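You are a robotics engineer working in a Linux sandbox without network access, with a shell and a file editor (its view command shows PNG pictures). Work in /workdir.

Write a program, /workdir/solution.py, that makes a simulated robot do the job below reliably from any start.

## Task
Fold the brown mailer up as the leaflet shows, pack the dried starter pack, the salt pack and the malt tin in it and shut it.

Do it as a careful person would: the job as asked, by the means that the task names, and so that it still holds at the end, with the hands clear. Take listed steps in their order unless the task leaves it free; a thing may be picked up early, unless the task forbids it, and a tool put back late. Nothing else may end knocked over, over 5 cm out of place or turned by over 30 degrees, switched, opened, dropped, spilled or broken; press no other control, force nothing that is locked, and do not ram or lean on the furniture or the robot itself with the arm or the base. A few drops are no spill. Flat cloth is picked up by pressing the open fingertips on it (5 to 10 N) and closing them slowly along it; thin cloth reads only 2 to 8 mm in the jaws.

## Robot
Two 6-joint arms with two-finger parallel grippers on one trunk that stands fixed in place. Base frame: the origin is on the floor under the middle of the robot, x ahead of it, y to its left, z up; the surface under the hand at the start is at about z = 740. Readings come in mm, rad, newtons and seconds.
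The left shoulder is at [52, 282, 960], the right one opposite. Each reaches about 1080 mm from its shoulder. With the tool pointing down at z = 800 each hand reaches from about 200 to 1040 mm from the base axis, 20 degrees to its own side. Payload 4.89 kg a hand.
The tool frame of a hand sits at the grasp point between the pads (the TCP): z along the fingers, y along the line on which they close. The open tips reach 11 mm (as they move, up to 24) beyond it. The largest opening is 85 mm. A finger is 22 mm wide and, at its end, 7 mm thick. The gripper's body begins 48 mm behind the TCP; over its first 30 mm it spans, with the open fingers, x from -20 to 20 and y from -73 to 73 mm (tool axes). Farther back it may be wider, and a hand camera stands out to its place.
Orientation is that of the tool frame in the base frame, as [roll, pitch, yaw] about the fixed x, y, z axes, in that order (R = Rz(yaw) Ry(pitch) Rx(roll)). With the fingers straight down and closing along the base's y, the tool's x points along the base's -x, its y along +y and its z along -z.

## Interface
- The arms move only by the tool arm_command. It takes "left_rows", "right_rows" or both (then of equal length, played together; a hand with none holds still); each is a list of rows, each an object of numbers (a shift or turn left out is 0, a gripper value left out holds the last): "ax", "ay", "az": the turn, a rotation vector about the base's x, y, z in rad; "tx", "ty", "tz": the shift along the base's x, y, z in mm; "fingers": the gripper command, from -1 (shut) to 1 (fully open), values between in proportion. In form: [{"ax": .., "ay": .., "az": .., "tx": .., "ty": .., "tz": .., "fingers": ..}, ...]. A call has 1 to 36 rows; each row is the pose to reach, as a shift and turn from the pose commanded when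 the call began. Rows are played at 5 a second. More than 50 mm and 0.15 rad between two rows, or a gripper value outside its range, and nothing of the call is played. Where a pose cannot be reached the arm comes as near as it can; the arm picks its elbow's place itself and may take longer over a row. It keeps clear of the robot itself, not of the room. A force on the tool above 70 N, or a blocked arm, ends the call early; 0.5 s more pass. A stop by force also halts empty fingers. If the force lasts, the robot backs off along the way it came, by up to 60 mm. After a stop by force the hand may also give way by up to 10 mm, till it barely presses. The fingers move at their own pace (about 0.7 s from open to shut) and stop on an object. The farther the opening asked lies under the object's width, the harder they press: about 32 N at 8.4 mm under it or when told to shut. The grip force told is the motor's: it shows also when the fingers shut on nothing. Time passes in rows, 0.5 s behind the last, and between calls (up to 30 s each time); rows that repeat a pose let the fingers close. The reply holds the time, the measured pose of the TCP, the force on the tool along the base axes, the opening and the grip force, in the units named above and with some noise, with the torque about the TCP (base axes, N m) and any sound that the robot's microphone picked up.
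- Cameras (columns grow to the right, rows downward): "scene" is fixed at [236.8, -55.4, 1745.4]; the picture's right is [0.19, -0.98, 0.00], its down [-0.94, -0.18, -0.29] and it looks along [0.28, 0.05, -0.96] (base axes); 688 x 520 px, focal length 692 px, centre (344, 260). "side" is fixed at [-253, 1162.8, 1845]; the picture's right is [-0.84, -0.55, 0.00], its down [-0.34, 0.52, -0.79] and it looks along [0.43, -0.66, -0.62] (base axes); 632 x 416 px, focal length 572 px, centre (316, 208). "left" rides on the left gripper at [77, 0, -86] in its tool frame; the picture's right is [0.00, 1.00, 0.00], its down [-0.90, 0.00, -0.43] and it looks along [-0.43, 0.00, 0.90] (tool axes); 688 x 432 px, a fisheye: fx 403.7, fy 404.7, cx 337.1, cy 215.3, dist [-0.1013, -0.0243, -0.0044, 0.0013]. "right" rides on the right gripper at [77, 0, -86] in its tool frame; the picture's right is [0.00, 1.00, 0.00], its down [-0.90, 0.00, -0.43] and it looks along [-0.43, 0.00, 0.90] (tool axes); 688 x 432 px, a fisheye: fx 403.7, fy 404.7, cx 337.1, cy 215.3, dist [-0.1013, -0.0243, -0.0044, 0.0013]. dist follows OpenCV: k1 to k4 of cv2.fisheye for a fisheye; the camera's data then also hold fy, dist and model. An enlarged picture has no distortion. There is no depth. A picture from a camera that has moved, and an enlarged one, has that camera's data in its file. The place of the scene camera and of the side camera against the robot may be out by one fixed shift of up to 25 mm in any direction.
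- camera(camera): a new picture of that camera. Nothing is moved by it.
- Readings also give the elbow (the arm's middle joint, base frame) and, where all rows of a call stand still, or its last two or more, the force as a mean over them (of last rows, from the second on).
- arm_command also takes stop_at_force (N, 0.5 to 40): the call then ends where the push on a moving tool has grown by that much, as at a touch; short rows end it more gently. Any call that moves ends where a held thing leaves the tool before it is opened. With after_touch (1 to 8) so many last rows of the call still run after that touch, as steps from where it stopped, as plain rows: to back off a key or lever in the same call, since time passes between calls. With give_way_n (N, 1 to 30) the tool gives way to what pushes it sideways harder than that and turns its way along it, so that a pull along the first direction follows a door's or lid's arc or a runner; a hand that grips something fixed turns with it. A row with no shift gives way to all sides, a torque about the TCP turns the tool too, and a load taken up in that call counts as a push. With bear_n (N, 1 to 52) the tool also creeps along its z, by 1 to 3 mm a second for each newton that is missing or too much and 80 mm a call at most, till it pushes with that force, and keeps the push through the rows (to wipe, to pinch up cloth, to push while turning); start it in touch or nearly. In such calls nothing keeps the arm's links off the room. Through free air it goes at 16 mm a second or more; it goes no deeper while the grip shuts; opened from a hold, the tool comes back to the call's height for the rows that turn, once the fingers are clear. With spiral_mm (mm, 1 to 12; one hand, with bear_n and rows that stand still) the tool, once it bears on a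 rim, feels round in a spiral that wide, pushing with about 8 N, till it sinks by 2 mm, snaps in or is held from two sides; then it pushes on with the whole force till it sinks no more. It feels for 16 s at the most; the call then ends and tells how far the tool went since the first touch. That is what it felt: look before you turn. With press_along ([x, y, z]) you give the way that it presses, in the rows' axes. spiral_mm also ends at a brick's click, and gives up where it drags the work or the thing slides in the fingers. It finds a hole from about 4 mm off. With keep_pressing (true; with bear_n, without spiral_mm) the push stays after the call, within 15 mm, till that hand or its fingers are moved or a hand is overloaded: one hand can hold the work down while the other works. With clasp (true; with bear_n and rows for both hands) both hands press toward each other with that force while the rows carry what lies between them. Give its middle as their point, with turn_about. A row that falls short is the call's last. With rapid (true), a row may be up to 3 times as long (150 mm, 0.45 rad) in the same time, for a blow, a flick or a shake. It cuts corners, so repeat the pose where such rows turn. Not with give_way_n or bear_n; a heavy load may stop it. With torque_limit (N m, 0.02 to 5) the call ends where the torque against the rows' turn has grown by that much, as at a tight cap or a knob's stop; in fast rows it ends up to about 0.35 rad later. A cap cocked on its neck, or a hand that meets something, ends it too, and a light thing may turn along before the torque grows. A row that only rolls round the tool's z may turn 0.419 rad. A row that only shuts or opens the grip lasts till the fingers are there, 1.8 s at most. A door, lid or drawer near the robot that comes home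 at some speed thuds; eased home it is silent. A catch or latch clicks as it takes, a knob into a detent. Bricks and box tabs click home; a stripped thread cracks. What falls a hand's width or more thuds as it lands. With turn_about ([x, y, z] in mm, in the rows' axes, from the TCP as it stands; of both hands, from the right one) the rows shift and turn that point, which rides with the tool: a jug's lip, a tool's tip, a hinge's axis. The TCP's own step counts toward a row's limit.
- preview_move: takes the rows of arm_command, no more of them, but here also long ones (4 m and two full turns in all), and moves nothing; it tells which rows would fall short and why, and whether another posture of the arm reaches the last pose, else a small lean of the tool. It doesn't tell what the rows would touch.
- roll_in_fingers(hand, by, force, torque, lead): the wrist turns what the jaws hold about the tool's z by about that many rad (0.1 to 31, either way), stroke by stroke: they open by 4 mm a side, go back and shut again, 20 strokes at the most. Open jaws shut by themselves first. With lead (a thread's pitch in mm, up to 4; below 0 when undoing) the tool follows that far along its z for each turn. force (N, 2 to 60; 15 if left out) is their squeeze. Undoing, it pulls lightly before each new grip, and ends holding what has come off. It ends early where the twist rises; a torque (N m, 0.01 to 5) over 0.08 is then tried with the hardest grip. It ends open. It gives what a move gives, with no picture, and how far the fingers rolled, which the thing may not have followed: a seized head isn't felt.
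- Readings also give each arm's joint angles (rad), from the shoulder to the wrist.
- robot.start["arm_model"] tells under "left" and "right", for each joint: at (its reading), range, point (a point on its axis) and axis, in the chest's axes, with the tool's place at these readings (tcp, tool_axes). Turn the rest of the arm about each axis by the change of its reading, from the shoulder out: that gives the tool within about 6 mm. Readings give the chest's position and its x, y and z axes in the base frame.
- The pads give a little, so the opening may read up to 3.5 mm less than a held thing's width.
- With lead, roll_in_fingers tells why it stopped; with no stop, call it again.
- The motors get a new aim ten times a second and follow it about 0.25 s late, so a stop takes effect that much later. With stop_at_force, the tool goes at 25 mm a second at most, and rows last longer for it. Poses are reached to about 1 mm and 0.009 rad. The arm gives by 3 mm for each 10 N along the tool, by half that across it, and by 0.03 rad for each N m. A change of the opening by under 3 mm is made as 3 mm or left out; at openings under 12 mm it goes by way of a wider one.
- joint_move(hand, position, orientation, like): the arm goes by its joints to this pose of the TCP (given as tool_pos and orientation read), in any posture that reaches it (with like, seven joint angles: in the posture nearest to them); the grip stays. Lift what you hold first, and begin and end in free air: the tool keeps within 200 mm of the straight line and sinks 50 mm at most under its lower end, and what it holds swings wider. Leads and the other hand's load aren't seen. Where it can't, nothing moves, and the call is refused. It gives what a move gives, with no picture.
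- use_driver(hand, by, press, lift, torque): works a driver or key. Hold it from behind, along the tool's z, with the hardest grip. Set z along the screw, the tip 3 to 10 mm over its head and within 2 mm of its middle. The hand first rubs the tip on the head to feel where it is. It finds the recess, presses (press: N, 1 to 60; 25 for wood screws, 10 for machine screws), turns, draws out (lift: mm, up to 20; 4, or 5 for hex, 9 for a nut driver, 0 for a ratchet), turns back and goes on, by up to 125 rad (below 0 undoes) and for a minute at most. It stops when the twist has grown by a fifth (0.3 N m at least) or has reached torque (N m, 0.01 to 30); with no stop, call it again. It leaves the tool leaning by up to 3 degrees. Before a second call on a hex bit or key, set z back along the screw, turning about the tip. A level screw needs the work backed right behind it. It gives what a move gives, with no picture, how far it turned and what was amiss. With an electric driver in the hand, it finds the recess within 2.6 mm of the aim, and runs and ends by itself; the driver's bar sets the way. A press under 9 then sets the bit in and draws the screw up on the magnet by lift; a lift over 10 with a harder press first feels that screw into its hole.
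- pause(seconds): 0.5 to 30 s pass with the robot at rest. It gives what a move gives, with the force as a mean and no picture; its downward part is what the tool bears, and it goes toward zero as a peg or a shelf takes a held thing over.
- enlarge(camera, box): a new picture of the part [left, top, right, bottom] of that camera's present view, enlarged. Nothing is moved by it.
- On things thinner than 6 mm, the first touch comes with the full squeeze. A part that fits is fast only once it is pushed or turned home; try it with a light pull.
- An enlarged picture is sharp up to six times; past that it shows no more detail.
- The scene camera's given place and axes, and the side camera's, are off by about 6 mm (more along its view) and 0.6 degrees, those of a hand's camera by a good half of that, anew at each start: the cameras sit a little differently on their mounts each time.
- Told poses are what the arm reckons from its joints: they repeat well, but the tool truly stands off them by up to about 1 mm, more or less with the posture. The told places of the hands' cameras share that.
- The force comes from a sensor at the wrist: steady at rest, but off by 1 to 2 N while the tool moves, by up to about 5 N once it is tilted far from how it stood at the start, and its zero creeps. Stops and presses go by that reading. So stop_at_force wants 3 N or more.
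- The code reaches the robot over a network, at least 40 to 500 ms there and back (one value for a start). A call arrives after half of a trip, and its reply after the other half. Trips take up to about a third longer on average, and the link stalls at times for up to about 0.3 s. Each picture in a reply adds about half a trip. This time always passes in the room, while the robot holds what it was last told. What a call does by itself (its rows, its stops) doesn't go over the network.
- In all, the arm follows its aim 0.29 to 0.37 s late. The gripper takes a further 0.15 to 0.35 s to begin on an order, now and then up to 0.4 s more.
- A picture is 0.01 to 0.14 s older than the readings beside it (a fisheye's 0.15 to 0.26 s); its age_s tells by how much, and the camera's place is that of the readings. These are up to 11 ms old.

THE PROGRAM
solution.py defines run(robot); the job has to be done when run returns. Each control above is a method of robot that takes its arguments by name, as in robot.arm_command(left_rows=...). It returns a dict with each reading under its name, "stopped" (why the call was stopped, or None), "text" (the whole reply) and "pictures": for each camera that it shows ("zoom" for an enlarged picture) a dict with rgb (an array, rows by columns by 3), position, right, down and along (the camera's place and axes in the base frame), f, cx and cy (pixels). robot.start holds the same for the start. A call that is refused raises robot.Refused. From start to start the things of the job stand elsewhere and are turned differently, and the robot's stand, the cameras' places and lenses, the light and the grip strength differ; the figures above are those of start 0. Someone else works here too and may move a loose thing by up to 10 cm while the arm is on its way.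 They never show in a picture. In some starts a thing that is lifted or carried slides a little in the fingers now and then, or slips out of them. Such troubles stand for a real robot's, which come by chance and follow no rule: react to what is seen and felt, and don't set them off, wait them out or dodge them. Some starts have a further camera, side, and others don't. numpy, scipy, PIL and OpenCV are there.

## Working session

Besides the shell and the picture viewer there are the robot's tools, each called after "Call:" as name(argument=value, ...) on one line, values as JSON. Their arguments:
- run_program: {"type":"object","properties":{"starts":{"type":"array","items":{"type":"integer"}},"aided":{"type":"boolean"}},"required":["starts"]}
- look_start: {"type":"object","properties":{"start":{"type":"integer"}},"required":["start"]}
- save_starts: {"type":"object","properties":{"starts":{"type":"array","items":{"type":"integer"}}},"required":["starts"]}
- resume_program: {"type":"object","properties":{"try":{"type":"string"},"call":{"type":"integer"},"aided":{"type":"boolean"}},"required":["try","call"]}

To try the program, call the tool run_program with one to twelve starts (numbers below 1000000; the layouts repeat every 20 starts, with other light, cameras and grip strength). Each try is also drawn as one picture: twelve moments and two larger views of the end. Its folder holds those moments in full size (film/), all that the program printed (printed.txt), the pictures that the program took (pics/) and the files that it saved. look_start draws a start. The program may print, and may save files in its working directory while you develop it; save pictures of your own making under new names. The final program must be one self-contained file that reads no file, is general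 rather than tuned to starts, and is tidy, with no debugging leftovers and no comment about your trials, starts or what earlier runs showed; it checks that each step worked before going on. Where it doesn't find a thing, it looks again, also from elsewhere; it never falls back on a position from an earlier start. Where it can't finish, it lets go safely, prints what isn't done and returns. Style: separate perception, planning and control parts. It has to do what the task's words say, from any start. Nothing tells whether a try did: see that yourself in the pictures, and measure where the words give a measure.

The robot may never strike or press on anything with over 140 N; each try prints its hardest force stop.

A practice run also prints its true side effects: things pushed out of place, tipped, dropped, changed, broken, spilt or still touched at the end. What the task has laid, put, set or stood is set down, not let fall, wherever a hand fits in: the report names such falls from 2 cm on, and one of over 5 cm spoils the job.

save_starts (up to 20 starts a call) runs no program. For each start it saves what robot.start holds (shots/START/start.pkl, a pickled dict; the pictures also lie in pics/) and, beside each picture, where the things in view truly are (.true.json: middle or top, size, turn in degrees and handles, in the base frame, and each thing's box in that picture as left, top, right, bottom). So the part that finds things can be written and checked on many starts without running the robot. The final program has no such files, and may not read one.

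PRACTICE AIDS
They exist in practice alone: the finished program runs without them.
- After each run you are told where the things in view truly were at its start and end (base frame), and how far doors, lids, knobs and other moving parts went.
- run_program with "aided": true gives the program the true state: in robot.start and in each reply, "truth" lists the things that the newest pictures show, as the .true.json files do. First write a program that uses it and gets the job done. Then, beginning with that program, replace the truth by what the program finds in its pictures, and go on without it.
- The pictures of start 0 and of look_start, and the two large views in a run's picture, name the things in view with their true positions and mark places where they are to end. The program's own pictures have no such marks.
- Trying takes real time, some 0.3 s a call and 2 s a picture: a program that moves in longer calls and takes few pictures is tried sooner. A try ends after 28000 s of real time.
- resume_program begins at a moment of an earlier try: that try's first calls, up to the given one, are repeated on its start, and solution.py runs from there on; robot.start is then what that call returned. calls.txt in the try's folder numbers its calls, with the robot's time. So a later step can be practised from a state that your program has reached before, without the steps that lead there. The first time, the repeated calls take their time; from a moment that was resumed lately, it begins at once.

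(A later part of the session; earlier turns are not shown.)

Call:
run_program(starts=[140,295,146,147,148,149,150,151,152,153,154,157], aided=true)

```text
start 140: the program ran to its end; ended at 979 s after 472 calls; force stops 0; side effects: none; picture: runs/052_start140/film.png
truly, at the start (base frame, mm): brown mailer middle [428.0, 206.0, 741.0], turned -155.0 degrees; dried starter pack middle [306.0, -229.0, 748.0], turned 21.0 degrees; brown mailer inside top [430.0, 202.0, 743.0], turned -155.0 degrees; salt pack middle [437.0, -138.0, 748.0], turned -87.0 degrees; malt tin middle [525.0, -181.0, 748.0], turned 129.0 degrees; leaflet middle [753.0, 144.0, 873.0], turned -88.0 degrees; brown mailer left inner wall middle [602.0, 285.0, 741.0], turned to -0.0 degrees (shut 90.0, open 0.0); leaflet middle [704.0, -440.0, 873.0], turned -90.0 degrees; brown mailer left wall top middle [572.0, 271.0, 741.0], turned to -0.0 degrees (shut 90.0, open 0.0); brown mailer left outer wall middle [541.0, 257.0, 741.0], turned to -0.0 degrees (shut 90.0, open 0.0); brown mailer left back ear middle [564.0, 179.0, 741.0], turned to 0.0 degrees (shut 90.0, open 0.0); lid disc middle [490.0, -310.0, 750.0], turned -90.0 degrees; brown mailer left lid wing middle [591.0, 101.0, 741.0], turned to 0.0 degrees (shut 90.0, open 0.0); brown mailer left front ear middle [497.0, 326.0, 741.0], turned to -0.0 degrees (shut 90.0, open 0.0); raisin jar middle [425.0, -440.0, 799.0], turned -90.0 degrees; brown mailer back wall middle [462.0, 131.0, 741.0], turned to -0.0 degrees (shut 90.0, open 0.0)
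truly, at the end (base frame, mm): brown mailer middle [434.0, 220.0, 741.0], turned 1.0 degrees; dried starter pack middle [384.0, 216.0, 751.0], turned -89.0 degrees; brown mailer inside top [433.0, 224.0, 743.0], turned 1.0 degrees; salt pack middle [485.0, 222.0, 751.0], turned 91.0 degrees; malt tin middle [436.0, 220.0, 751.0], turned -139.0 degrees; airlock block middle [490.0, -570.0, 750.0], turned -90.0 degrees; raisin jar middle [425.0, -440.0, 799.0], turned -90.0 degrees; airlock bell middle [305.0, -490.0, 755.0], turned -90.0 degrees; yellow t-shirt middle [442.0, 739.0, 766.0], its own corners (two of the hem, then the upper outer ends) [[460.0, 731.0, 741.0], [426.0, 790.0, 741.0], [404.0, 826.0, 745.0], [508.0, 666.0, 741.0]], the middle of its top edge [442.0, 854.0, 741.0], 24% lying open; leaflet middle [704.0, -440.0, 873.0], turned -90.0 degrees; bored bung middle [305.0, -395.0, 749.0], turned -90.0 degrees; mill deck middle [440.0, -993.0, 758.0], turned -90.0 degrees; deck rest middle [440.0, -993.0, 746.0], turned -90.0 degrees; notched side panel middle [564.0, -1002.0, 783.0], turned -90.0 degrees
truly, parts that move: brown mailer left inner wall turns from 90 (shut) to 0 (open) degrees: -0 at the start, -0 to 108 on the way, 85.8 at the end; brown mailer left wall top turns from 90 (shut) to 0 (open) degrees: -0 at the start, -0 to 99.5 on the way, 93.5 at the end; brown mailer left outer wall turns from 90 (shut) to 0 (open) degrees: -0 at the start, -0 to 90.4 on the way, 89.6 at the end; brown mailer left back ear turns from 90 (shut) to 0 (open) degrees: 0 at the start, -1.1 to 148.1 on the way, 89.5 at the end; brown mailer left lid wing turns from 90 (shut) to 0 (open) degrees: 0 at the start, -1.3 to 157.9 on the way, 89.6 at the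 end; brown mailer left front ear turns from 90 (shut) to 0 (open) degrees: -0 at the start, -19.6 to 157.6 on the way, 89.4 at the end; brown mailer back wall turns from 90 (shut) to 0 (open) degrees: -0 at the start, -0 to 91.3 on the way, 91.1 at the end; brown mailer tuck flap turns from 90 (shut) to 0 (open) degrees: -0 at the start, -0.8 to 111.4 on the way, 88.1 at the end
packing the three things: faked slip
The mailer is folded, packed and shut.

start 295: the program ran to its end; ended at 1000 s after 507 calls; force stops 0; side effects: none; picture: runs/052_start295/film.png
truly, at the start (base frame, mm): brown mailer middle [438.0, 126.0, 741.0], turned -105.0 degrees; dried starter pack middle [510.0, -119.0, 748.0], turned 171.0 degrees; brown mailer inside top [442.0, 125.0, 743.0], turned -105.0 degrees; salt pack middle [635.0, -127.0, 748.0], turned 94.0 degrees; malt tin middle [382.0, -257.0, 748.0], turned 127.0 degrees; lid disc middle [590.0, -360.0, 750.0], turned -90.0 degrees; raisin jar middle [525.0, -490.0, 799.0], turned -90.0 degrees; jar seal middle [495.0, -350.0, 745.0], turned -90.0 degrees; brown mailer left back ear middle [546.0, 213.0, 741.0], turned to 0.0 degrees (shut 90.0, open 0.0); brown mailer back wall middle [517.0, 104.0, 741.0], turned to -0.0 degrees (shut 90.0, open 0.0); brown mailer left lid wing middle [622.0, 183.0, 741.0], turned to 0.0 degrees (shut 90.0, open 0.0); brown mailer left outer wall middle [471.0, 245.0, 741.0], turned to -0.0 degrees (shut 90.0, open 0.0); brown mailer lid middle [595.0, 83.0, 741.0], turned to -0.0 degrees (shut 90.0, open 0.0); brown mailer left wall top middle [480.0, 278.0, 741.0], turned to -0.0 degrees (shut 90.0, open 0.0); leaflet middle [804.0, -490.0, 873.0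], turned -90.0 degrees; stoneware weight middle [405.0, -360.0, 752.0], turned -90.0 degrees
truly, at the end (base frame, mm): brown mailer middle [433.0, 223.0, 741.0], turned 1.0 degrees; dried starter pack middle [382.0, 220.0, 751.0], turned -89.0 degrees; brown mailer inside top [433.0, 227.0, 743.0], turned 1.0 degrees; salt pack middle [485.0, 222.0, 751.0], turned -89.0 degrees; malt tin middle [436.0, 221.0, 751.0], turned -144.0 degrees; airlock bell middle [405.0, -540.0, 755.0], turned -90.0 degrees; raisin jar middle [525.0, -490.0, 799.0], turned -90.0 degrees; airlock block middle [590.0, -620.0, 750.0], turned -90.0 degrees; bored bung middle [405.0, -445.0, 749.0], turned -90.0 degrees; stoneware weight middle [405.0, -360.0, 752.0], turned -90.0 degrees; jar seal middle [495.0, -350.0, 745.0], turned -90.0 degrees; lid disc middle [590.0, -360.0, 750.0], turned -90.0 degrees
truly, parts that move: brown mailer left back ear turns from 90 (shut) to 0 (open) degrees: 0 at the start, -1.2 to 150.4 on the way, 89.5 at the end; brown mailer back wall turns from 90 (shut) to 0 (open) degrees: -0 at the start, -0 to 91.3 on the way, 91 at the end; brown mailer left lid wing turns from 90 (shut) to 0 (open) degrees: 0 at the start, -1.4 to 158.8 on the way, 90.7 at the end; brown mailer left outer wall turns from 90 (shut) to 0 (open) degrees: -0 at the start, -0 to 90.4 on the way, 89.6 at the end; brown mailer lid turns from 90 (shut) to 0 (open) degrees: -0 at the start, -2.9 to 91 on the way, 91 at the end; brown mailer left wall top turns from 90 (shut) to 0 (open) degrees: -0 at the start, -0 to 99.5 on the way, 93.7 at the end; brown mailer right lid wing turns from 90 (shut) to 0 (open) degrees: 0 at the start, 0 to 160.1 on the way, 91.4 at the end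; brown mailer right inner wall turns from 90 (shut) to 0 (open) degrees: -0 at the start, -0 to 109.3 on the way, 85.5 at the end
packing the three things: faked slip
packing the three things: faked slip
The mailer is folded, packed and shut.

start 146: the program ran to its end; ended at 1029 s after 556 calls; force stops 0; side effects: none; picture: runs/052_start146/film.png
truly, at the start (base frame, mm): brown mailer middle [461.0, 383.0, 741.0], turned -62.0 degrees; dried starter pack middle [340.0, 76.0, 748.0], turned 114.0 degrees; brown mailer inside top [465.0, 385.0, 743.0], turned -62.0 degrees; salt pack middle [504.0, -16.0, 748.0], turned 157.0 degrees; malt tin middle [607.0, -55.0, 748.0], turned -163.0 degrees; lid disc middle [590.0, -210.0, 750.0], turned -90.0 degrees; jar seal middle [495.0, -200.0, 745.0], turned -90.0 degrees; brown mailer front wall middle [389.0, 344.0, 741.0], turned to 0.0 degrees (shut 90.0, open 0.0); brown mailer back wall middle [533.0, 422.0, 741.0], turned to -0.0 degrees (shut 90.0, open 0.0); leaflet middle [829.0, 172.0, 873.0], turned -91.0 degrees; brown mailer left outer wall middle [402.0, 492.0, 741.0], turned to -0.0 degrees (shut 90.0, open 0.0); brown mailer left front ear middle [337.0, 444.0, 741.0], turned to -0.0 degrees (shut 90.0, open 0.0); brown mailer left back ear middle [479.0, 520.0, 741.0], turned to 0.0 degrees (shut 90.0, open 0.0); brown mailer right outer wall middle [520.0, 274.0, 741.0], turned to -0.0 degrees (shut 90.0, open 0.0); brown mailer left wall top middle [386.0, 522.0, 741.0], turned to -0.0 degrees (shut 90.0, open 0.0); brown mailer right front ear middle [443.0, 246.0, 741.0], turned to -0.0 degrees (shut 90.0, open 0.0)
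truly, at the end (base frame, mm): brown mailer middle [453.0, 219.0, 741.0], turned 0.0 degrees; dried starter pack middle [406.0, 219.0, 751.0], turned -90.0 degrees; brown mailer inside top [453.0, 223.0, 743.0], turned 0.0 degrees; salt pack middle [507.0, 219.0, 751.0], turned -90.0 degrees; malt tin middle [459.0, 218.0, 751.0], turned -78.0 degrees; airlock block middle [590.0, -470.0, 750.0], turned -90.0 degrees; mill deck middle [540.0, -893.0, 758.0], turned -90.0 degrees; airlock bell middle [405.0, -390.0, 755.0], turned -90.0 degrees; raisin jar middle [525.0, -340.0, 799.0], turned -90.0 degrees; notched side panel middle [664.0, -902.0, 783.0], turned -90.0 degrees; yellow t-shirt middle [542.0, 839.0, 766.0], its own corners (two of the hem, then the upper outer ends) [[560.0, 831.0, 741.0], [526.0, 890.0, 741.0], [504.0, 926.0, 745.0], [608.0, 766.0, 741.0]], the middle of its top edge [542.0, 954.0, 741.0], 24% lying open; plain back panel middle [700.0, -902.0, 783.0], turned -90.0 degrees
truly, parts that move: brown mailer front wall turns from 90 (shut) to 0 (open) degrees: 0 at the start, 0 to 144.9 on the way, 89.3 at the end; brown mailer back wall turns from 90 (shut) to 0 (open) degrees: -0 at the start, -0 to 91.3 on the way, 91.1 at the end; brown mailer left outer wall turns from 90 (shut) to 0 (open) degrees: -0 at the start, -0.1 to 90.4 on the way, 89.6 at the end; brown mailer left front ear turns from 90 (shut) to 0 (open) degrees: -0 at the start, -19.2 to 157.8 on the way, 89.4 at the end; brown mailer left back ear turns from 90 (shut) to 0 (open) degrees: 0 at the start, -1.2 to 151.2 on the way, 89.5 at the end; brown mailer right outer wall turns from 90 (shut) to 0 (open) degrees: -0 at the start, -0 to 90.4 on the way, 89.6 at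 the end; brown mailer left wall top turns from 90 (shut) to 0 (open) degrees: -0 at the start, -0 to 99.3 on the way, 93.3 at the end; brown mailer right front ear turns from 90 (shut) to 0 (open) degrees: -0 at the start, -19.2 to 154.9 on the way, 89.4 at the end
packing the three things: faked slip
packing the three things: faked slip
packing the three things: faked slip
The mailer is folded, packed and shut.

start 147: the program ran to its end; ended at 1166 s after 595 calls; force stops 0; side effects: none; picture: runs/052_start147/film.png
truly, at the start (base frame, mm): brown mailer middle [346.0, 205.0, 741.0], turned -56.0 degrees; dried starter pack middle [537.0, -163.0, 748.0], turned 2.0 degrees; brown mailer inside top [350.0, 207.0, 743.0], turned -56.0 degrees; salt pack middle [309.0, -123.0, 748.0], turned -22.0 degrees; malt tin middle [446.0, -111.0, 748.0], turned 141.0 degrees; lid disc middle [490.0, -310.0, 750.0], turned -90.0 degrees; jar seal middle [395.0, -300.0, 745.0], turned -90.0 degrees; leaflet middle [704.0, -440.0, 873.0], turned -90.0 degrees; raisin jar middle [425.0, -440.0, 799.0], turned -90.0 degrees; brown mailer tuck flap middle [544.0, 340.0, 741.0], turned to -0.0 degrees (shut 90.0, open 0.0); leaflet middle [737.0, 30.0, 873.0], turned -96.0 degrees; brown mailer right lid wing middle [539.0, 210.0, 741.0], turned to 0.0 degrees (shut 90.0, open 0.0); brown mailer lid middle [481.0, 297.0, 741.0], turned to -0.0 degrees (shut 90.0, open 0.0); stoneware weight middle [305.0, -310.0, 752.0], turned -90.0 degrees; brown mailer right inner wall middle [454.0, 47.0, 741.0], turned to -0.0 degrees (shut 90.0, open 0.0); bored bung middle [305.0, -395.0, 749.0], turned -90.0 degrees
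truly, at the end (base frame, mm): brown mailer middle [440.0, 218.0, 741.0], turned 0.0 degrees; dried starter pack middle [392.0, 215.0, 751.0], turned 90.0 degrees; brown mailer inside top [440.0, 222.0, 743.0], turned 0.0 degrees; salt pack middle [494.0, 217.0, 751.0], turned 90.0 degrees; malt tin middle [443.0, 217.0, 751.0], turned -135.0 degrees; airlock block middle [490.0, -570.0, 750.0], turned -90.0 degrees; raisin jar middle [425.0, -440.0, 799.0], turned -90.0 degrees; airlock bell middle [305.0, -490.0, 755.0], turned -90.0 degrees; yellow t-shirt middle [442.0, 739.0, 766.0], its own corners (two of the hem, then the upper outer ends) [[460.0, 731.0, 741.0], [426.0, 790.0, 741.0], [404.0, 826.0, 745.0], [508.0, 666.0, 741.0]], the middle of its top edge [442.0, 854.0, 741.0], 24% lying open; leaflet middle [704.0, -440.0, 873.0], turned -90.0 degrees; bored bung middle [305.0, -395.0, 749.0], turned -90.0 degrees; mill deck middle [440.0, -993.0, 758.0], turned -90.0 degrees; deck rest middle [440.0, -993.0, 746.0], turned -90.0 degrees; notched side panel middle [564.0, -1002.0, 783.0], turned -90.0 degrees
truly, parts that move: brown mailer tuck flap turns from 90 (shut) to 0 (open) degrees: -0 at the start, -0.8 to 109.2 on the way, 88.1 at the end; brown mailer right lid wing turns from 90 (shut) to 0 (open) degrees: 0 at the start, 0 to 160.2 on the way, 91.4 at the end; brown mailer lid turns from 90 (shut) to 0 (open) degrees: -0 at the start, -2.3 to 91.5 on the way, 91.5 at the end; brown mailer right inner wall turns from 90 (shut) to 0 (open) degrees: -0 at the start, -0 to 109.7 on the way, 85.5 at the end; brown mailer right wall top turns from 90 (shut) to 0 (open) degrees: -0 at the start, -0.6 to 98.5 on the way, 93.8 at the end; brown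 mailer right outer wall turns from 90 (shut) to 0 (open) degrees: -0 at the start, -0 to 90.4 on the way, 89.6 at the end; brown mailer left lid wing turns from 90 (shut) to 0 (open) degrees: 0 at the start, -1.4 to 159.2 on the way, 91.4 at the end; brown mailer left back ear turns from 90 (shut) to 0 (open) degrees: 0 at the start, -1.1 to 151.1 on the way, 89.5 at the end
packing the three things: faked slip
packing the three things: faked slip
packing the three things: the thing slipped out of the fingers
packing the three things: the thing was not where the fingers closed
packing the three things: the thing slipped out of the fingers
packing the three things: faked slip
The mailer is folded, packed and shut.

start 148: the program ran to its end; ended at 970 s after 508 calls; force stops 0; side effects: none; picture: runs/052_start148/film.png
truly, at the start (base frame, mm): brown mailer middle [497.0, 162.0, 741.0], turned 115.0 degrees; dried starter pack middle [432.0, -210.0, 748.0], turned -78.0 degrees; brown mailer inside top [493.0, 161.0, 743.0], turned 115.0 degrees; salt pack middle [678.0, -174.0, 748.0], turned -174.0 degrees; malt tin middle [585.0, -120.0, 748.0], turned 95.0 degrees; brown mailer right front ear middle [522.0, 298.0, 741.0], turned to -0.0 degrees (shut 90.0, open 0.0); jar seal middle [545.0, -300.0, 745.0], turned -90.0 degrees; brown mailer front wall middle [571.0, 197.0, 741.0], turned to 0.0 degrees (shut 90.0, open 0.0); brown mailer right outer wall middle [444.0, 274.0, 741.0], turned to -0.0 degrees (shut 90.0, open 0.0); stoneware weight middle [455.0, -310.0, 752.0], turned -90.0 degrees; brown mailer right wall top middle [429.0, 305.0, 741.0], turned to -0.0 degrees (shut 90.0, open 0.0); brown mailer right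 inner wall middle [415.0, 335.0, 741.0], turned to 0.0 degrees (shut 90.0, open 0.0); lid disc middle [640.0, -310.0, 750.0], turned -90.0 degrees; brown mailer right back ear middle [376.0, 229.0, 741.0], turned to 0.0 degrees (shut 90.0, open 0.0); raisin jar middle [575.0, -440.0, 799.0], turned -90.0 degrees; brown mailer left inner wall middle [579.0, -10.0, 741.0], turned to -0.0 degrees (shut 90.0, open 0.0)
truly, at the end (base frame, mm): brown mailer middle [456.0, 220.0, 741.0], turned 0.0 degrees; dried starter pack middle [405.0, 221.0, 751.0], turned 90.0 degrees; brown mailer inside top [456.0, 224.0, 743.0], turned 0.0 degrees; salt pack middle [509.0, 221.0, 751.0], turned -89.0 degrees; malt tin middle [459.0, 219.0, 751.0], turned -170.0 degrees; airlock bell middle [455.0, -490.0, 755.0], turned -90.0 degrees; raisin jar middle [575.0, -440.0, 799.0], turned -90.0 degrees; airlock block middle [640.0, -570.0, 750.0], turned -90.0 degrees; bored bung middle [455.0, -395.0, 749.0], turned -90.0 degrees
truly, parts that move: brown mailer right front ear turns from 90 (shut) to 0 (open) degrees: -0 at the start, -19.3 to 155.1 on the way, 89.4 at the end; brown mailer front wall turns from 90 (shut) to 0 (open) degrees: 0 at the start, 0 to 144.9 on the way, 89.3 at the end; brown mailer right outer wall turns from 90 (shut) to 0 (open) degrees: -0 at the start, -0 to 90.4 on the way, 89.6 at the end; brown mailer right wall top turns from 90 (shut) to 0 (open) degrees: -0 at the start, -0.6 to 98.9 on the way, 94 at the end; brown mailer right inner wall turns from 90 (shut) to 0 (open) degrees: 0 at the start, 0 to 110 on the way, 85.4 at the end; brown mailer right back ear turns from 90 (shut) to 0 (open) degrees: 0 at the start, -3.1 to 150.1 on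 the way, 89.5 at the end; brown mailer left inner wall turns from 90 (shut) to 0 (open) degrees: -0 at the start, -0 to 109.7 on the way, 84.8 at the end; brown mailer left wall top turns from 90 (shut) to 0 (open) degrees: -0 at the start, -0 to 99.3 on the way, 94.5 at the end
packing the three things: faked slip
packing the three things: the dried starter pack is out of reach
packing the three things: faked slip
The mailer is folded, packed and shut.

start 149: the program ran to its end; ended at 1027 s after 504 calls; force stops 0; side effects: none; picture: runs/052_start149/film.png
truly, at the start (base frame, mm): brown mailer middle [447.0, 167.0, 741.0], turned -5.0 degrees; dried starter pack middle [365.0, -16.0, 748.0], turned -142.0 degrees; brown mailer inside top [448.0, 171.0, 743.0], turned -5.0 degrees; salt pack middle [590.0, -28.0, 748.0], turned 178.0 degrees; malt tin middle [457.0, -138.0, 748.0], turned -106.0 degrees; lid disc middle [540.0, -310.0, 750.0], turned -90.0 degrees; brown mailer right lid wing middle [567.0, 319.0, 741.0], turned to 0.0 degrees (shut 90.0, open 0.0); jar seal middle [445.0, -300.0, 745.0], turned -90.0 degrees; brown mailer right back ear middle [567.0, 236.0, 741.0], turned to 0.0 degrees (shut 90.0, open 0.0); brown mailer right front ear middle [552.0, 76.0, 741.0], turned to -0.0 degrees (shut 90.0, open 0.0); brown mailer tuck flap middle [470.0, 405.0, 741.0], turned to -0.0 degrees (shut 90.0, open 0.0); brown mailer lid middle [463.0, 329.0, 741.0], turned to -0.0 degrees (shut 90.0, open 0.0); leaflet middle [797.0, 151.0, 873.0], turned -84.0 degrees; brown mailer front wall middle [440.0, 85.0, 741.0], turned to 0.0 degrees (shut 90.0, open 0.0); stoneware weight middle [355.0, -310.0, 752.0],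 turned -90.0 degrees; brown mailer back wall middle [455.0, 249.0, 741.0], turned to -0.0 degrees (shut 90.0, open 0.0)
truly, at the end (base frame, mm): brown mailer middle [456.0, 218.0, 741.0], turned 0.0 degrees; dried starter pack middle [404.0, 213.0, 751.0], turned -90.0 degrees; brown mailer inside top [456.0, 222.0, 743.0], turned 0.0 degrees; salt pack middle [510.0, 219.0, 751.0], turned -89.0 degrees; malt tin middle [459.0, 218.0, 751.0], turned -13.0 degrees; airlock block middle [540.0, -570.0, 750.0], turned -90.0 degrees; raisin jar middle [475.0, -440.0, 799.0], turned -90.0 degrees; airlock bell middle [355.0, -490.0, 755.0], turned -90.0 degrees; bored bung middle [355.0, -395.0, 749.0], turned -90.0 degrees; yellow t-shirt middle [492.0, 739.0, 766.0], its own corners (two of the hem, then the upper outer ends) [[510.0, 731.0, 741.0], [476.0, 790.0, 741.0], [454.0, 826.0, 745.0], [558.0, 666.0, 741.0]], the middle of its top edge [492.0, 854.0, 741.0], 24% lying open; mill deck middle [490.0, -993.0, 758.0], turned -90.0 degrees; leaflet middle [754.0, -440.0, 873.0], turned -90.0 degrees; deck rest middle [490.0, -993.0, 746.0], turned -90.0 degrees
truly, parts that move: brown mailer right lid wing turns from 90 (shut) to 0 (open) degrees: 0 at the start, 0 to 156.8 on the way, 89.7 at the end; brown mailer right back ear turns from 90 (shut) to 0 (open) degrees: 0 at the start, -3.5 to 148.8 on the way, 89.5 at the end; brown mailer right front ear turns from 90 (shut) to 0 (open) degrees: -0 at the start, -12.9 to 156.1 on the way, 89.4 at the end; brown mailer tuck flap turns from 90 (shut) to 0 (open) degrees: -0 at the start, -1.4 to 114 on the way, 88.7 at the end; brown mailer lid turns from 90 (shut) to 0 (open) degrees: -0 at the start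, -2.3 to 90.9 on the way, 90.9 at the end; brown mailer front wall turns from 90 (shut) to 0 (open) degrees: 0 at the start, 0 to 142.6 on the way, 89.3 at the end; brown mailer back wall turns from 90 (shut) to 0 (open) degrees: -0 at the start, -0 to 91.3 on the way, 91 at the end; brown mailer right outer wall turns from 90 (shut) to 0 (open) degrees: -0 at the start, -0 to 90.4 on the way, 89.6 at the end
packing the three things: faked slip
packing the three things: faked slip
The mailer is folded, packed and shut.

start 150: the program ran to its end; ended at 1059 s after 491 calls; force stops 0; side effects: none; picture: runs/052_start150/film.png
truly, at the start (base frame, mm): brown mailer middle [363.0, 209.0, 741.0], turned -85.0 degrees; dried starter pack middle [502.0, -205.0, 748.0], turned 98.0 degrees; brown mailer inside top [367.0, 210.0, 743.0], turned -85.0 degrees; salt pack middle [321.0, -210.0, 748.0], turned 114.0 degrees; malt tin middle [298.0, -125.0, 748.0], turned 75.0 degrees; leaflet middle [704.0, -490.0, 873.0], turned -90.0 degrees; lid disc middle [490.0, -360.0, 750.0], turned -90.0 degrees; jar seal middle [395.0, -350.0, 745.0], turned -90.0 degrees; raisin jar middle [425.0, -490.0, 799.0], turned -90.0 degrees; leaflet middle [724.0, 26.0, 873.0], turned -97.0 degrees; brown mailer tuck flap middle [601.0, 232.0, 741.0], turned to -0.0 degrees (shut 90.0, open 0.0); brown mailer left lid wing middle [515.0, 328.0, 741.0], turned to 0.0 degrees (shut 90.0, open 0.0); stoneware weight middle [305.0, -360.0, 752.0], turned -90.0 degrees; brown mailer lid middle [525.0, 225.0, 741.0], turned to -0.0 degrees (shut 90.0, open 0.0); airlock block middle [490.0, -620.0, 750.0], turned -90.0 degrees; brown mailer left back ear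 middle [433.0, 329.0, 741.0], turned to 0.0 degrees (shut 90.0, open 0.0)
truly, at the end (base frame, mm): brown mailer middle [431.0, 221.0, 741.0], turned 0.0 degrees; dried starter pack middle [382.0, 216.0, 751.0], turned -89.0 degrees; brown mailer inside top [431.0, 225.0, 743.0], turned 0.0 degrees; salt pack middle [484.0, 220.0, 751.0], turned -90.0 degrees; malt tin middle [436.0, 221.0, 751.0], turned 171.0 degrees; airlock block middle [490.0, -620.0, 750.0], turned -90.0 degrees; raisin jar middle [425.0, -490.0, 799.0], turned -90.0 degrees; airlock bell middle [305.0, -540.0, 755.0], turned -90.0 degrees; bored bung middle [305.0, -445.0, 749.0], turned -90.0 degrees; leaflet middle [704.0, -490.0, 873.0], turned -90.0 degrees; yellow t-shirt middle [442.0, 689.0, 765.0], its own corners (two of the hem, then the upper outer ends) [[460.0, 681.0, 741.0], [426.0, 740.0, 741.0], [404.0, 776.0, 745.0], [508.0, 616.0, 741.0]], the middle of its top edge [441.0, 806.0, 741.0], 24% lying open; lid disc middle [490.0, -360.0, 750.0], turned -90.0 degrees; jar seal middle [395.0, -350.0, 745.0], turned -90.0 degrees; stoneware weight middle [305.0, -360.0, 752.0], turned -90.0 degrees
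truly, parts that move: brown mailer tuck flap turns from 90 (shut) to 0 (open) degrees: -0 at the start, -0.2 to 107.3 on the way, 89.2 at the end; brown mailer left lid wing turns from 90 (shut) to 0 (open) degrees: 0 at the start, -1.3 to 157.7 on the way, 90.4 at the end; brown mailer lid turns from 90 (shut) to 0 (open) degrees: -0 at the start, -2.4 to 90.4 on the way, 90.4 at the end; brown mailer left back ear turns from 90 (shut) to 0 (open) degrees: 0 at the start, -1.2 to 151.4 on the way, 89.5 at the end; brown mailer left outer wall turns from 90 (shut) to 0 (open) degrees: -0 at the start, -0 to 90.4 on the way, 89.6 at the end; brown mailer left wall top turns from 90 (shut) to 0 (open) degrees: -0 at the start, -0 to 99.4 on the way, 94.4 at the end; brown mailer back wall turns from 90 (shut) to 0 (open) degrees: -0 at the start, -0 to 91.3 on the way, 90.9 at the end; brown mailer left inner wall turns from 90 (shut) to 0 (open) degrees: -0 at the start, -0 to 109.7 on the way, 84.9 at the end
packing the three things: the thing was not where the fingers closed
packing the three things: faked slip
The mailer is folded, packed and shut.

start 151: the program ran to its end; ended at 1065 s after 548 calls; force stops 0; side effects: none; picture: runs/052_start151/film.png
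truly, at the start (base frame, mm): brown mailer middle [442.0, 252.0, 741.0], turned -27.0 degrees; dried starter pack middle [569.0, -131.0, 748.0], turned -146.0 degrees; brown mailer inside top [444.0, 256.0, 743.0], turned -27.0 degrees; salt pack middle [349.0, -48.0, 748.0], turned -32.0 degrees; malt tin middle [484.0, -43.0, 748.0], turned -100.0 degrees; brown mailer lid middle [515.0, 397.0, 741.0], turned to -0.0 degrees (shut 90.0, open 0.0); brown mailer tuck flap middle [550.0, 466.0, 741.0], turned to -0.0 degrees (shut 90.0, open 0.0); brown mailer left lid wing middle [422.0, 444.0, 741.0], turned to 0.0 degrees (shut 90.0, open 0.0); brown mailer back wall middle [479.0, 325.0, 741.0], turned to -0.0 degrees (shut 90.0, open 0.0); brown mailer right lid wing middle [609.0, 350.0, 741.0], turned to 0.0 degrees (shut 90.0, open 0.0); brown mailer left back ear middle [378.0, 375.0, 741.0], turned to 0.0 degrees (shut 90.0, open 0.0); lid disc middle [590.0, -260.0, 750.0], turned -90.0 degrees; jar seal middle [495.0, -250.0, 745.0], turned -90.0 degrees; brown mailer right back ear middle [579.0, 273.0, 741.0], turned to 0.0 degrees (shut 90.0, open 0.0); brown mailer left outer wall middle [332.0, 308.0, 741.0], turned to -0.0 degrees (shut 90.0, open 0.0); brown mailer right front ear middle [507.0, 129.0, 741.0], turned to -0.0 degrees (shut 90.0, open 0.0)
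truly, at the end (base frame, mm): brown mailer middle [448.0, 218.0, 741.0], turned 0.0 degrees; dried starter pack middle [400.0, 217.0, 751.0], turned -90.0 degrees; brown mailer inside top [448.0, 222.0, 743.0], turned 0.0 degrees; salt pack middle [504.0, 219.0, 751.0], turned 91.0 degrees; malt tin middle [454.0, 218.0, 751.0], turned -9.0 degrees; airlock block middle [590.0, -520.0, 750.0], turned -90.0 degrees; airlock bell middle [405.0, -440.0, 755.0], turned -90.0 degrees; raisin jar middle [525.0, -390.0, 799.0], turned -90.0 degrees; mill deck middle [540.0, -943.0, 758.0], turned -90.0 degrees; deck rest middle [540.0, -943.0, 746.0], turned -90.0 degrees; bored bung middle [405.0, -345.0, 749.0], turned -90.0 degrees; yellow t-shirt middle [542.0, 789.0, 766.0], its own corners (two of the hem, then the upper outer ends) [[560.0, 781.0, 741.0], [526.0, 840.0, 741.0], [504.0, 876.0, 745.0], [608.0, 716.0, 741.0]], the middle of its top edge [542.0, 904.0, 741.0], 24% lying open
truly, parts that move: brown mailer lid turns from 90 (shut) to 0 (open) degrees: -0 at the start, -2.3 to 91.5 on the way, 91.5 at the end; brown mailer tuck flap turns from 90 (shut) to 0 (open) degrees: -0 at the start, -0.8 to 112.8 on the way, 88.1 at the end; brown mailer left lid wing turns from 90 (shut) to 0 (open) degrees: 0 at the start, -1.3 to 157.9 on the way, 90.1 at the end; brown mailer back wall turns from 90 (shut) to 0 (open) degrees: -0 at the start, -0 to 91.3 on the way, 91.1 at the end; brown mailer right lid wing turns from 90 (shut) to 0 (open) degrees: 0 at the start, 0 to 158.9 on the way, 90.6 at the end; brown mailer left back ear turns from 90 (shut) to 0 (open) degrees: 0 at the start, -1.1 to 147.8 on the way, 89.5 at the end; brown mailer right back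 ear turns from 90 (shut) to 0 (open) degrees: 0 at the start, -3.2 to 147.5 on the way, 89.5 at the end; brown mailer left outer wall turns from 90 (shut) to 0 (open) degrees: -0 at the start, -0 to 90.4 on the way, 89.6 at the end
packing the three things: faked slip
packing the three things: faked slip
packing the three things: faked slip
The mailer is folded, packed and shut.

start 152: the program ran to its end; ended at 1052 s after 504 calls; force stops 0; side effects: none; picture: runs/052_start152/film.png
truly, at the start (base frame, mm): brown mailer middle [439.0, 241.0, 741.0], turned -108.0 degrees; dried starter pack middle [321.0, -150.0, 748.0], turned -120.0 degrees; brown mailer inside top [443.0, 240.0, 743.0], turned -108.0 degrees; salt pack middle [378.0, -28.0, 748.0], turned -34.0 degrees; malt tin middle [488.0, -95.0, 748.0], turned 145.0 degrees; brown mailer left lid wing middle [625.0, 291.0, 741.0], turned to 0.0 degrees (shut 90.0, open 0.0); lid disc middle [540.0, -260.0, 750.0], turned -90.0 degrees; brown mailer left back ear middle [550.0, 324.0, 741.0], turned to 0.0 degrees (shut 90.0, open 0.0); brown mailer left inner wall middle [497.0, 423.0, 741.0], turned to -0.0 degrees (shut 90.0, open 0.0); jar seal middle [445.0, -250.0, 745.0], turned -90.0 degrees; brown mailer left wall top middle [487.0, 392.0, 741.0], turned to -0.0 degrees (shut 90.0, open 0.0); brown mailer right lid wing middle [562.0, 92.0, 741.0], turned to 0.0 degrees (shut 90.0, open 0.0); brown mailer left outer wall middle [477.0, 359.0, 741.0], turned to -0.0 degrees (shut 90.0, open 0.0); leaflet middle [803.0, 163.0, 873.0], turned -94.0 degrees; brown mailer right back ear middle [481.0, 110.0, 741.0], turned to 0.0 degrees (shut 90.0, open 0.0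); brown mailer right inner wall middle [381.0, 60.0, 741.0], turned to -0.0 degrees (shut 90.0, open 0.0)
truly, at the end (base frame, mm): brown mailer middle [457.0, 219.0, 741.0], turned 0.0 degrees; dried starter pack middle [408.0, 219.0, 751.0], turned -90.0 degrees; brown mailer inside top [457.0, 223.0, 743.0], turned 0.0 degrees; salt pack middle [511.0, 218.0, 751.0], turned 90.0 degrees; malt tin middle [460.0, 218.0, 751.0], turned -124.0 degrees; airlock block middle [540.0, -520.0, 750.0], turned -90.0 degrees; airlock bell middle [355.0, -440.0, 755.0], turned -90.0 degrees; raisin jar middle [475.0, -390.0, 799.0], turned -90.0 degrees; mill deck middle [490.0, -943.0, 758.0], turned -90.0 degrees; yellow t-shirt middle [492.0, 789.0, 766.0], its own corners (two of the hem, then the upper outer ends) [[510.0, 781.0, 741.0], [476.0, 840.0, 741.0], [454.0, 876.0, 745.0], [558.0, 716.0, 741.0]], the middle of its top edge [492.0, 904.0, 741.0], 24% lying open; deck rest middle [490.0, -943.0, 746.0], turned -90.0 degrees; notched side panel middle [614.0, -952.0, 783.0], turned -90.0 degrees; bored bung middle [355.0, -345.0, 749.0], turned -90.0 degrees; plain back panel middle [650.0, -952.0, 783.0], turned -90.0 degrees
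truly, parts that move: brown mailer left lid wing turns from 90 (shut) to 0 (open) degrees: 0 at the start, -1.3 to 159.3 on the way, 91.2 at the end; brown mailer left back ear turns from 90 (shut) to 0 (open) degrees: 0 at the start, -1.1 to 149.6 on the way, 89.5 at the end; brown mailer left inner wall turns from 90 (shut) to 0 (open) degrees: -0 at the start, -0 to 109.1 on the way, 85.7 at the end; brown mailer left wall top turns from 90 (shut) to 0 (open) degrees: -0 at the start, -0 to 99.5 on the way, 93.6 at the end; brown mailer right lid wing turns from 90 (shut) to 0 (open) degrees: 0 at the start, 0 to 158.5 on the way, 90.8 at the end; brown mailer left outer wall turns from 90 (shut) to 0 (open) degrees: -0 at the start, -0 to 90.4 on the way, 89.6 at the end; brown mailer right back ear turns from 90 (shut) to 0 (open) degrees: 0 at the start, -3.5 to 150 on the way, 89.5 at the end; brown mailer right inner wall turns from 90 (shut) to 0 (open) degrees: -0 at the start, -0 to 108.7 on the way, 85.7 at the end
packing the three things: faked slip
packing the three things: faked slip
The mailer is folded, packed and shut.

start 153: the program ran to its end; ended at 918 s after 466 calls; force stops 0; side effects: none; picture: runs/052_start153/film.png
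truly, at the start (base frame, mm): brown mailer middle [427.0, 123.0, 741.0], turned 11.0 degrees; dried starter pack middle [274.0, -76.0, 748.0], turned -179.0 degrees; brown mailer inside top [426.0, 127.0, 743.0], turned 11.0 degrees; salt pack middle [440.0, -134.0, 748.0], turned 10.0 degrees; malt tin middle [503.0, -46.0, 748.0], turned -96.0 degrees; leaflet middle [704.0, -390.0, 873.0], turned -90.0 degrees; leaflet middle [759.0, 146.0, 873.0], turned -92.0 degrees; brown mailer right lid wing middle [498.0, 302.0, 741.0], turned to 0.0 degrees (shut 90.0, open 0.0); lid disc middle [490.0, -260.0, 750.0], turned -90.0 degrees; brown mailer right back ear middle [522.0, 223.0, 741.0], turned to 0.0 degrees (shut 90.0, open 0.0); brown mailer right inner wall middle [614.0, 159.0, 741.0], turned to -0.0 degrees (shut 90.0, open 0.0); raisin jar middle [425.0, -390.0, 799.0], turned -90.0 degrees; brown mailer right wall top middle [582.0, 152.0, 741.0], turned to -0.0 degrees (shut 90.0, open 0.0); brown mailer right outer wall middle [548.0, 146.0, 741.0], turned to -0.0 degrees (shut 90.0, open 0.0); airlock block middle [490.0, -520.0, 750.0], turned -90.0 degrees; brown mailer tuck flap middle [382.0, 358.0, 741.0], turned to -0.0 degrees (shut 90.0, open 0.0)
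truly, at the end (base frame, mm): brown mailer middle [457.0, 219.0, 741.0], turned 0.0 degrees; dried starter pack middle [408.0, 217.0, 751.0], turned -90.0 degrees; brown mailer inside top [457.0, 223.0, 743.0], turned 0.0 degrees; salt pack middle [510.0, 218.0, 751.0], turned 90.0 degrees; malt tin middle [460.0, 218.0, 751.0], turned -8.0 degrees; airlock block middle [490.0, -520.0, 750.0], turned -90.0 degrees; raisin jar middle [425.0, -390.0, 799.0], turned -90.0 degrees; yellow t-shirt middle [442.0, 789.0, 766.0], its own corners (two of the hem, then the upper outer ends) [[460.0, 781.0, 741.0], [426.0, 840.0, 741.0], [404.0, 876.0, 745.0], [508.0, 716.0, 741.0]], the middle of its top edge [441.0, 904.0, 741.0], 24% lying open; airlock bell middle [305.0, -440.0, 755.0], turned -90.0 degrees; mill deck middle [440.0, -942.0, 758.0], turned -90.0 degrees; deck rest middle [440.0, -942.0, 746.0], turned -90.0 degrees; notched side panel middle [564.0, -952.0, 783.0], turned -90.0 degrees; plain back panel middle [600.0, -952.0, 783.0], turned -90.0 degrees; leaflet middle [704.0, -390.0, 873.0], turned -90.0 degrees; notched side panel middle [636.0, -952.0, 783.0], turned -90.0 degrees; bored bung middle [305.0, -345.0, 749.0], turned -90.0 degrees
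truly, parts that move: brown mailer right lid wing turns from 90 (shut) to 0 (open) degrees: 0 at the start, 0 to 158.3 on the way, 90.5 at the end; brown mailer right back ear turns from 90 (shut) to 0 (open) degrees: 0 at the start, -3.1 to 150.9 on the way, 89.5 at the end; brown mailer right inner wall turns from 90 (shut) to 0 (open) degrees: -0 at the start, -0 to 109.6 on the way, 85.6 at the end; brown mailer right wall top turns from 90 (shut) to 0 (open) degrees: -0 at the start, -0.6 to 99.1 on the way, 93.8 at the end; brown mailer right outer wall turns from 90 (shut) to 0 (open) degrees: -0 at the start, -0 to 90.4 on the way, 89.6 at the end; brown mailer tuck flap turns from 90 (shut) to 0 (open) degrees: -0 at the start, -0.8 to 109.1 on the way, 88.1 at the end; brown mailer lid turns from 90 (shut) to 0 (open) degrees: -0 at the start, -2.4 to 91.5 on the way, 91.5 at the end; brown mailer back wall turns from 90 (shut) to 0 (open) degrees: -0 at the start, -0 to 91.3 on the way, 91 at the end
packing the three things: faked slip
The mailer is folded, packed and shut.

start 154: the program ran to its end; ended at 1282 s after 563 calls; force stops 0; side effects: none; picture: runs/052_start154/film.png
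truly, at the start (base frame, mm): brown mailer middle [492.0, 61.0, 741.0], turned -103.0 degrees; dried starter pack middle [350.0, -181.0, 748.0], turned -8.0 degrees; brown mailer inside top [496.0, 60.0, 743.0], turned -103.0 degrees; salt pack middle [361.0, -266.0, 748.0], turned 61.0 degrees; malt tin middle [685.0, -149.0, 748.0], turned -5.0 degrees; lid disc middle [590.0, -360.0, 750.0], turned -90.0 degrees; raisin jar middle [525.0, -490.0, 799.0], turned -90.0 degrees; jar seal middle [495.0, -350.0, 745.0], turned -90.0 degrees; leaflet middle [804.0, -490.0, 873.0], turned -90.0 degrees; stoneware weight middle [405.0, -360.0, 752.0], turned -90.0 degrees; bored bung middle [405.0, -445.0, 749.0], turned -90.0 degrees; brown mailer left lid wing middle [673.0, 128.0, 741.0], turned to 0.0 degrees (shut 90.0, open 0.0); leaflet middle [858.0, 91.0, 873.0], turned -90.0 degrees; brown mailer left back ear middle [595.0, 154.0, 741.0], turned to 0.0 degrees (shut 90.0, open 0.0); brown mailer left inner wall middle [533.0, 248.0, 741.0], turned to -0.0 degrees (shut 90.0, open 0.0); brown mailer left wall top middle [526.0, 215.0, 741.0], turned to -0.0 degrees (shut 90.0, open 0.0)
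truly, at the end (base frame, mm): brown mailer middle [441.0, 222.0, 741.0], turned 1.0 degrees; dried starter pack middle [391.0, 216.0, 751.0], turned 91.0 degrees; brown mailer inside top [441.0, 226.0, 743.0], turned 1.0 degrees; salt pack middle [494.0, 220.0, 751.0], turned 90.0 degrees; malt tin middle [443.0, 220.0, 751.0], turned 82.0 degrees; airlock bell middle [405.0, -540.0, 755.0], turned -90.0 degrees; raisin jar middle [525.0, -490.0, 799.0], turned -90.0 degrees; airlock block middle [590.0, -620.0, 750.0], turned -90.0 degrees; bored bung middle [405.0, -445.0, 749.0], turned -90.0 degrees; stoneware weight middle [405.0, -360.0, 752.0], turned -90.0 degrees; jar seal middle [495.0, -350.0, 745.0], turned -90.0 degrees; lid disc middle [590.0, -360.0, 750.0], turned -90.0 degrees
truly, parts that move: brown mailer left lid wing turns from 90 (shut) to 0 (open) degrees: 0 at the start, -1.3 to 157 on the way, 90 at the end; brown mailer left back ear turns from 90 (shut) to 0 (open) degrees: 0 at the start, -1.2 to 148.6 on the way, 89.5 at the end; brown mailer left inner wall turns from 90 (shut) to 0 (open) degrees: -0 at the start, -0 to 109.8 on the way, 85.9 at the end; brown mailer left wall top turns from 90 (shut) to 0 (open) degrees: -0 at the start, -0 to 99.4 on the way, 93.4 at the end; brown mailer right inner wall turns from 90 (shut) to 0 (open) degrees: -0 at the start, -0 to 109.9 on the way, 85.6 at the end; brown mailer right lid wing turns from 90 (shut) to 0 (open) degrees: 0 at the start, 0 to 158 on the way, 90.6 at the end; brown mailer right wall top turns from 90 (shut) to 0 (open) degrees: -0 at the start, -0.6 to 98.6 on the way, 93.7 at the end; brown mailer back wall turns from 90 (shut) to 0 (open) degrees: -0 at the start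, -0 to 91.3 on the way, 91 at the end
packing the three things: the thing slipped out of the fingers
packing the three things: the thing was not where the fingers closed
packing the three things: the thing slipped out of the fingers
packing the three things: faked slip
packing the three things: faked slip
The mailer is folded, packed and shut.

start 157: the program ran to its end; ended at 866 s after 422 calls; force stops 0; side effects: none; picture: runs/052_start157/film.png
truly, at the start (base frame, mm): brown mailer middle [352.0, 225.0, 741.0], turned -91.0 degrees; dried starter pack middle [280.0, -66.0, 748.0], turned -133.0 degrees; brown mailer inside top [356.0, 225.0, 743.0], turned -91.0 degrees; salt pack middle [403.0, -46.0, 748.0], turned -62.0 degrees; malt tin middle [516.0, -57.0, 748.0], turned 0.0 degrees; brown mailer left lid wing middle [516.0, 326.0, 741.0], turned to 0.0 degrees (shut 90.0, open 0.0); brown mailer left back ear middle [434.0, 336.0, 741.0], turned to 0.0 degrees (shut 90.0, open 0.0); leaflet middle [704.0, -340.0, 873.0], turned -90.0 degrees; brown mailer lid middle [514.0, 222.0, 741.0], turned to -0.0 degrees (shut 90.0, open 0.0); brown mailer left outer wall middle [354.0, 349.0, 741.0], turned to -0.0 degrees (shut 90.0, open 0.0); brown mailer left wall top middle [355.0, 383.0, 741.0], turned to -0.0 degrees (shut 90.0, open 0.0); brown mailer back wall middle [434.0, 224.0, 741.0], turned to -0.0 degrees (shut 90.0, open 0.0); brown mailer left inner wall middle [355.0, 416.0, 741.0], turned to -0.0 degrees (shut 90.0, open 0.0); brown mailer tuck flap middle [591.0, 220.0, 741.0], turned to -0.0 degrees (shut 90.0, open 0.0); lid disc middle [490.0, -210.0, 750.0], turned -90.0 degrees; leaflet middle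 [756.0, 227.0, 873.0], turned -91.0 degrees
truly, at the end (base frame, mm): brown mailer middle [417.0, 220.0, 741.0], turned 1.0 degrees; dried starter pack middle [367.0, 216.0, 751.0], turned -89.0 degrees; brown mailer inside top [417.0, 224.0, 743.0], turned 1.0 degrees; salt pack middle [469.0, 222.0, 751.0], turned 91.0 degrees; malt tin middle [420.0, 217.0, 751.0], turned 92.0 degrees; airlock block middle [490.0, -470.0, 750.0], turned -90.0 degrees; mill deck middle [440.0, -893.0, 758.0], turned -90.0 degrees; yellow t-shirt middle [442.0, 839.0, 766.0], its own corners (two of the hem, then the upper outer ends) [[460.0, 831.0, 741.0], [426.0, 890.0, 741.0], [404.0, 926.0, 745.0], [508.0, 766.0, 741.0]], the middle of its top edge [442.0, 954.0, 741.0], 24% lying open; deck rest middle [440.0, -893.0, 746.0], turned -90.0 degrees; notched side panel middle [564.0, -902.0, 783.0], turned -90.0 degrees; plain back panel middle [600.0, -902.0, 783.0], turned -90.0 degrees; raisin jar middle [425.0, -340.0, 799.0], turned -90.0 degrees; notched side panel middle [636.0, -902.0, 783.0], turned -90.0 degrees; airlock bell middle [305.0, -390.0, 755.0], turned -90.0 degrees; panel rack middle [600.0, -902.0, 750.0], turned -90.0 degrees
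truly, parts that move: brown mailer left lid wing turns from 90 (shut) to 0 (open) degrees: 0 at the start, -1.4 to 158.7 on the way, 90.8 at the end; brown mailer left back ear turns from 90 (shut) to 0 (open) degrees: 0 at the start, -1.2 to 148.2 on the way, 89.5 at the end; brown mailer lid turns from 90 (shut) to 0 (open) degrees: -0 at the start, -2.7 to 90.7 on the way, 90.7 at the end; brown mailer left outer wall turns from 90 (shut) to 0 (open) degrees: -0 at the start, -0 to 90.4 on the way, 89.6 at the end; brown mailer left wall top turns from 90 (shut) to 0 (open) degrees: -0 at the start, -0 to 99.5 on the way, 94.6 at the end; brown mailer back wall turns from 90 (shut) to 0 (open) degrees: -0 at the start, -0 to 91.3 on the way, 90.9 at the end; brown mailer left inner wall turns from 90 (shut) to 0 (open) degrees: -0 at the start, -0 to 109.8 on the way, 84.7 at the end; brown mailer tuck flap turns from 90 (shut) to 0 (open) degrees: -0 at the start, -0.6 to 108.6 on the way, 88.9 at the end
The mailer is folded, packed and shut.
```

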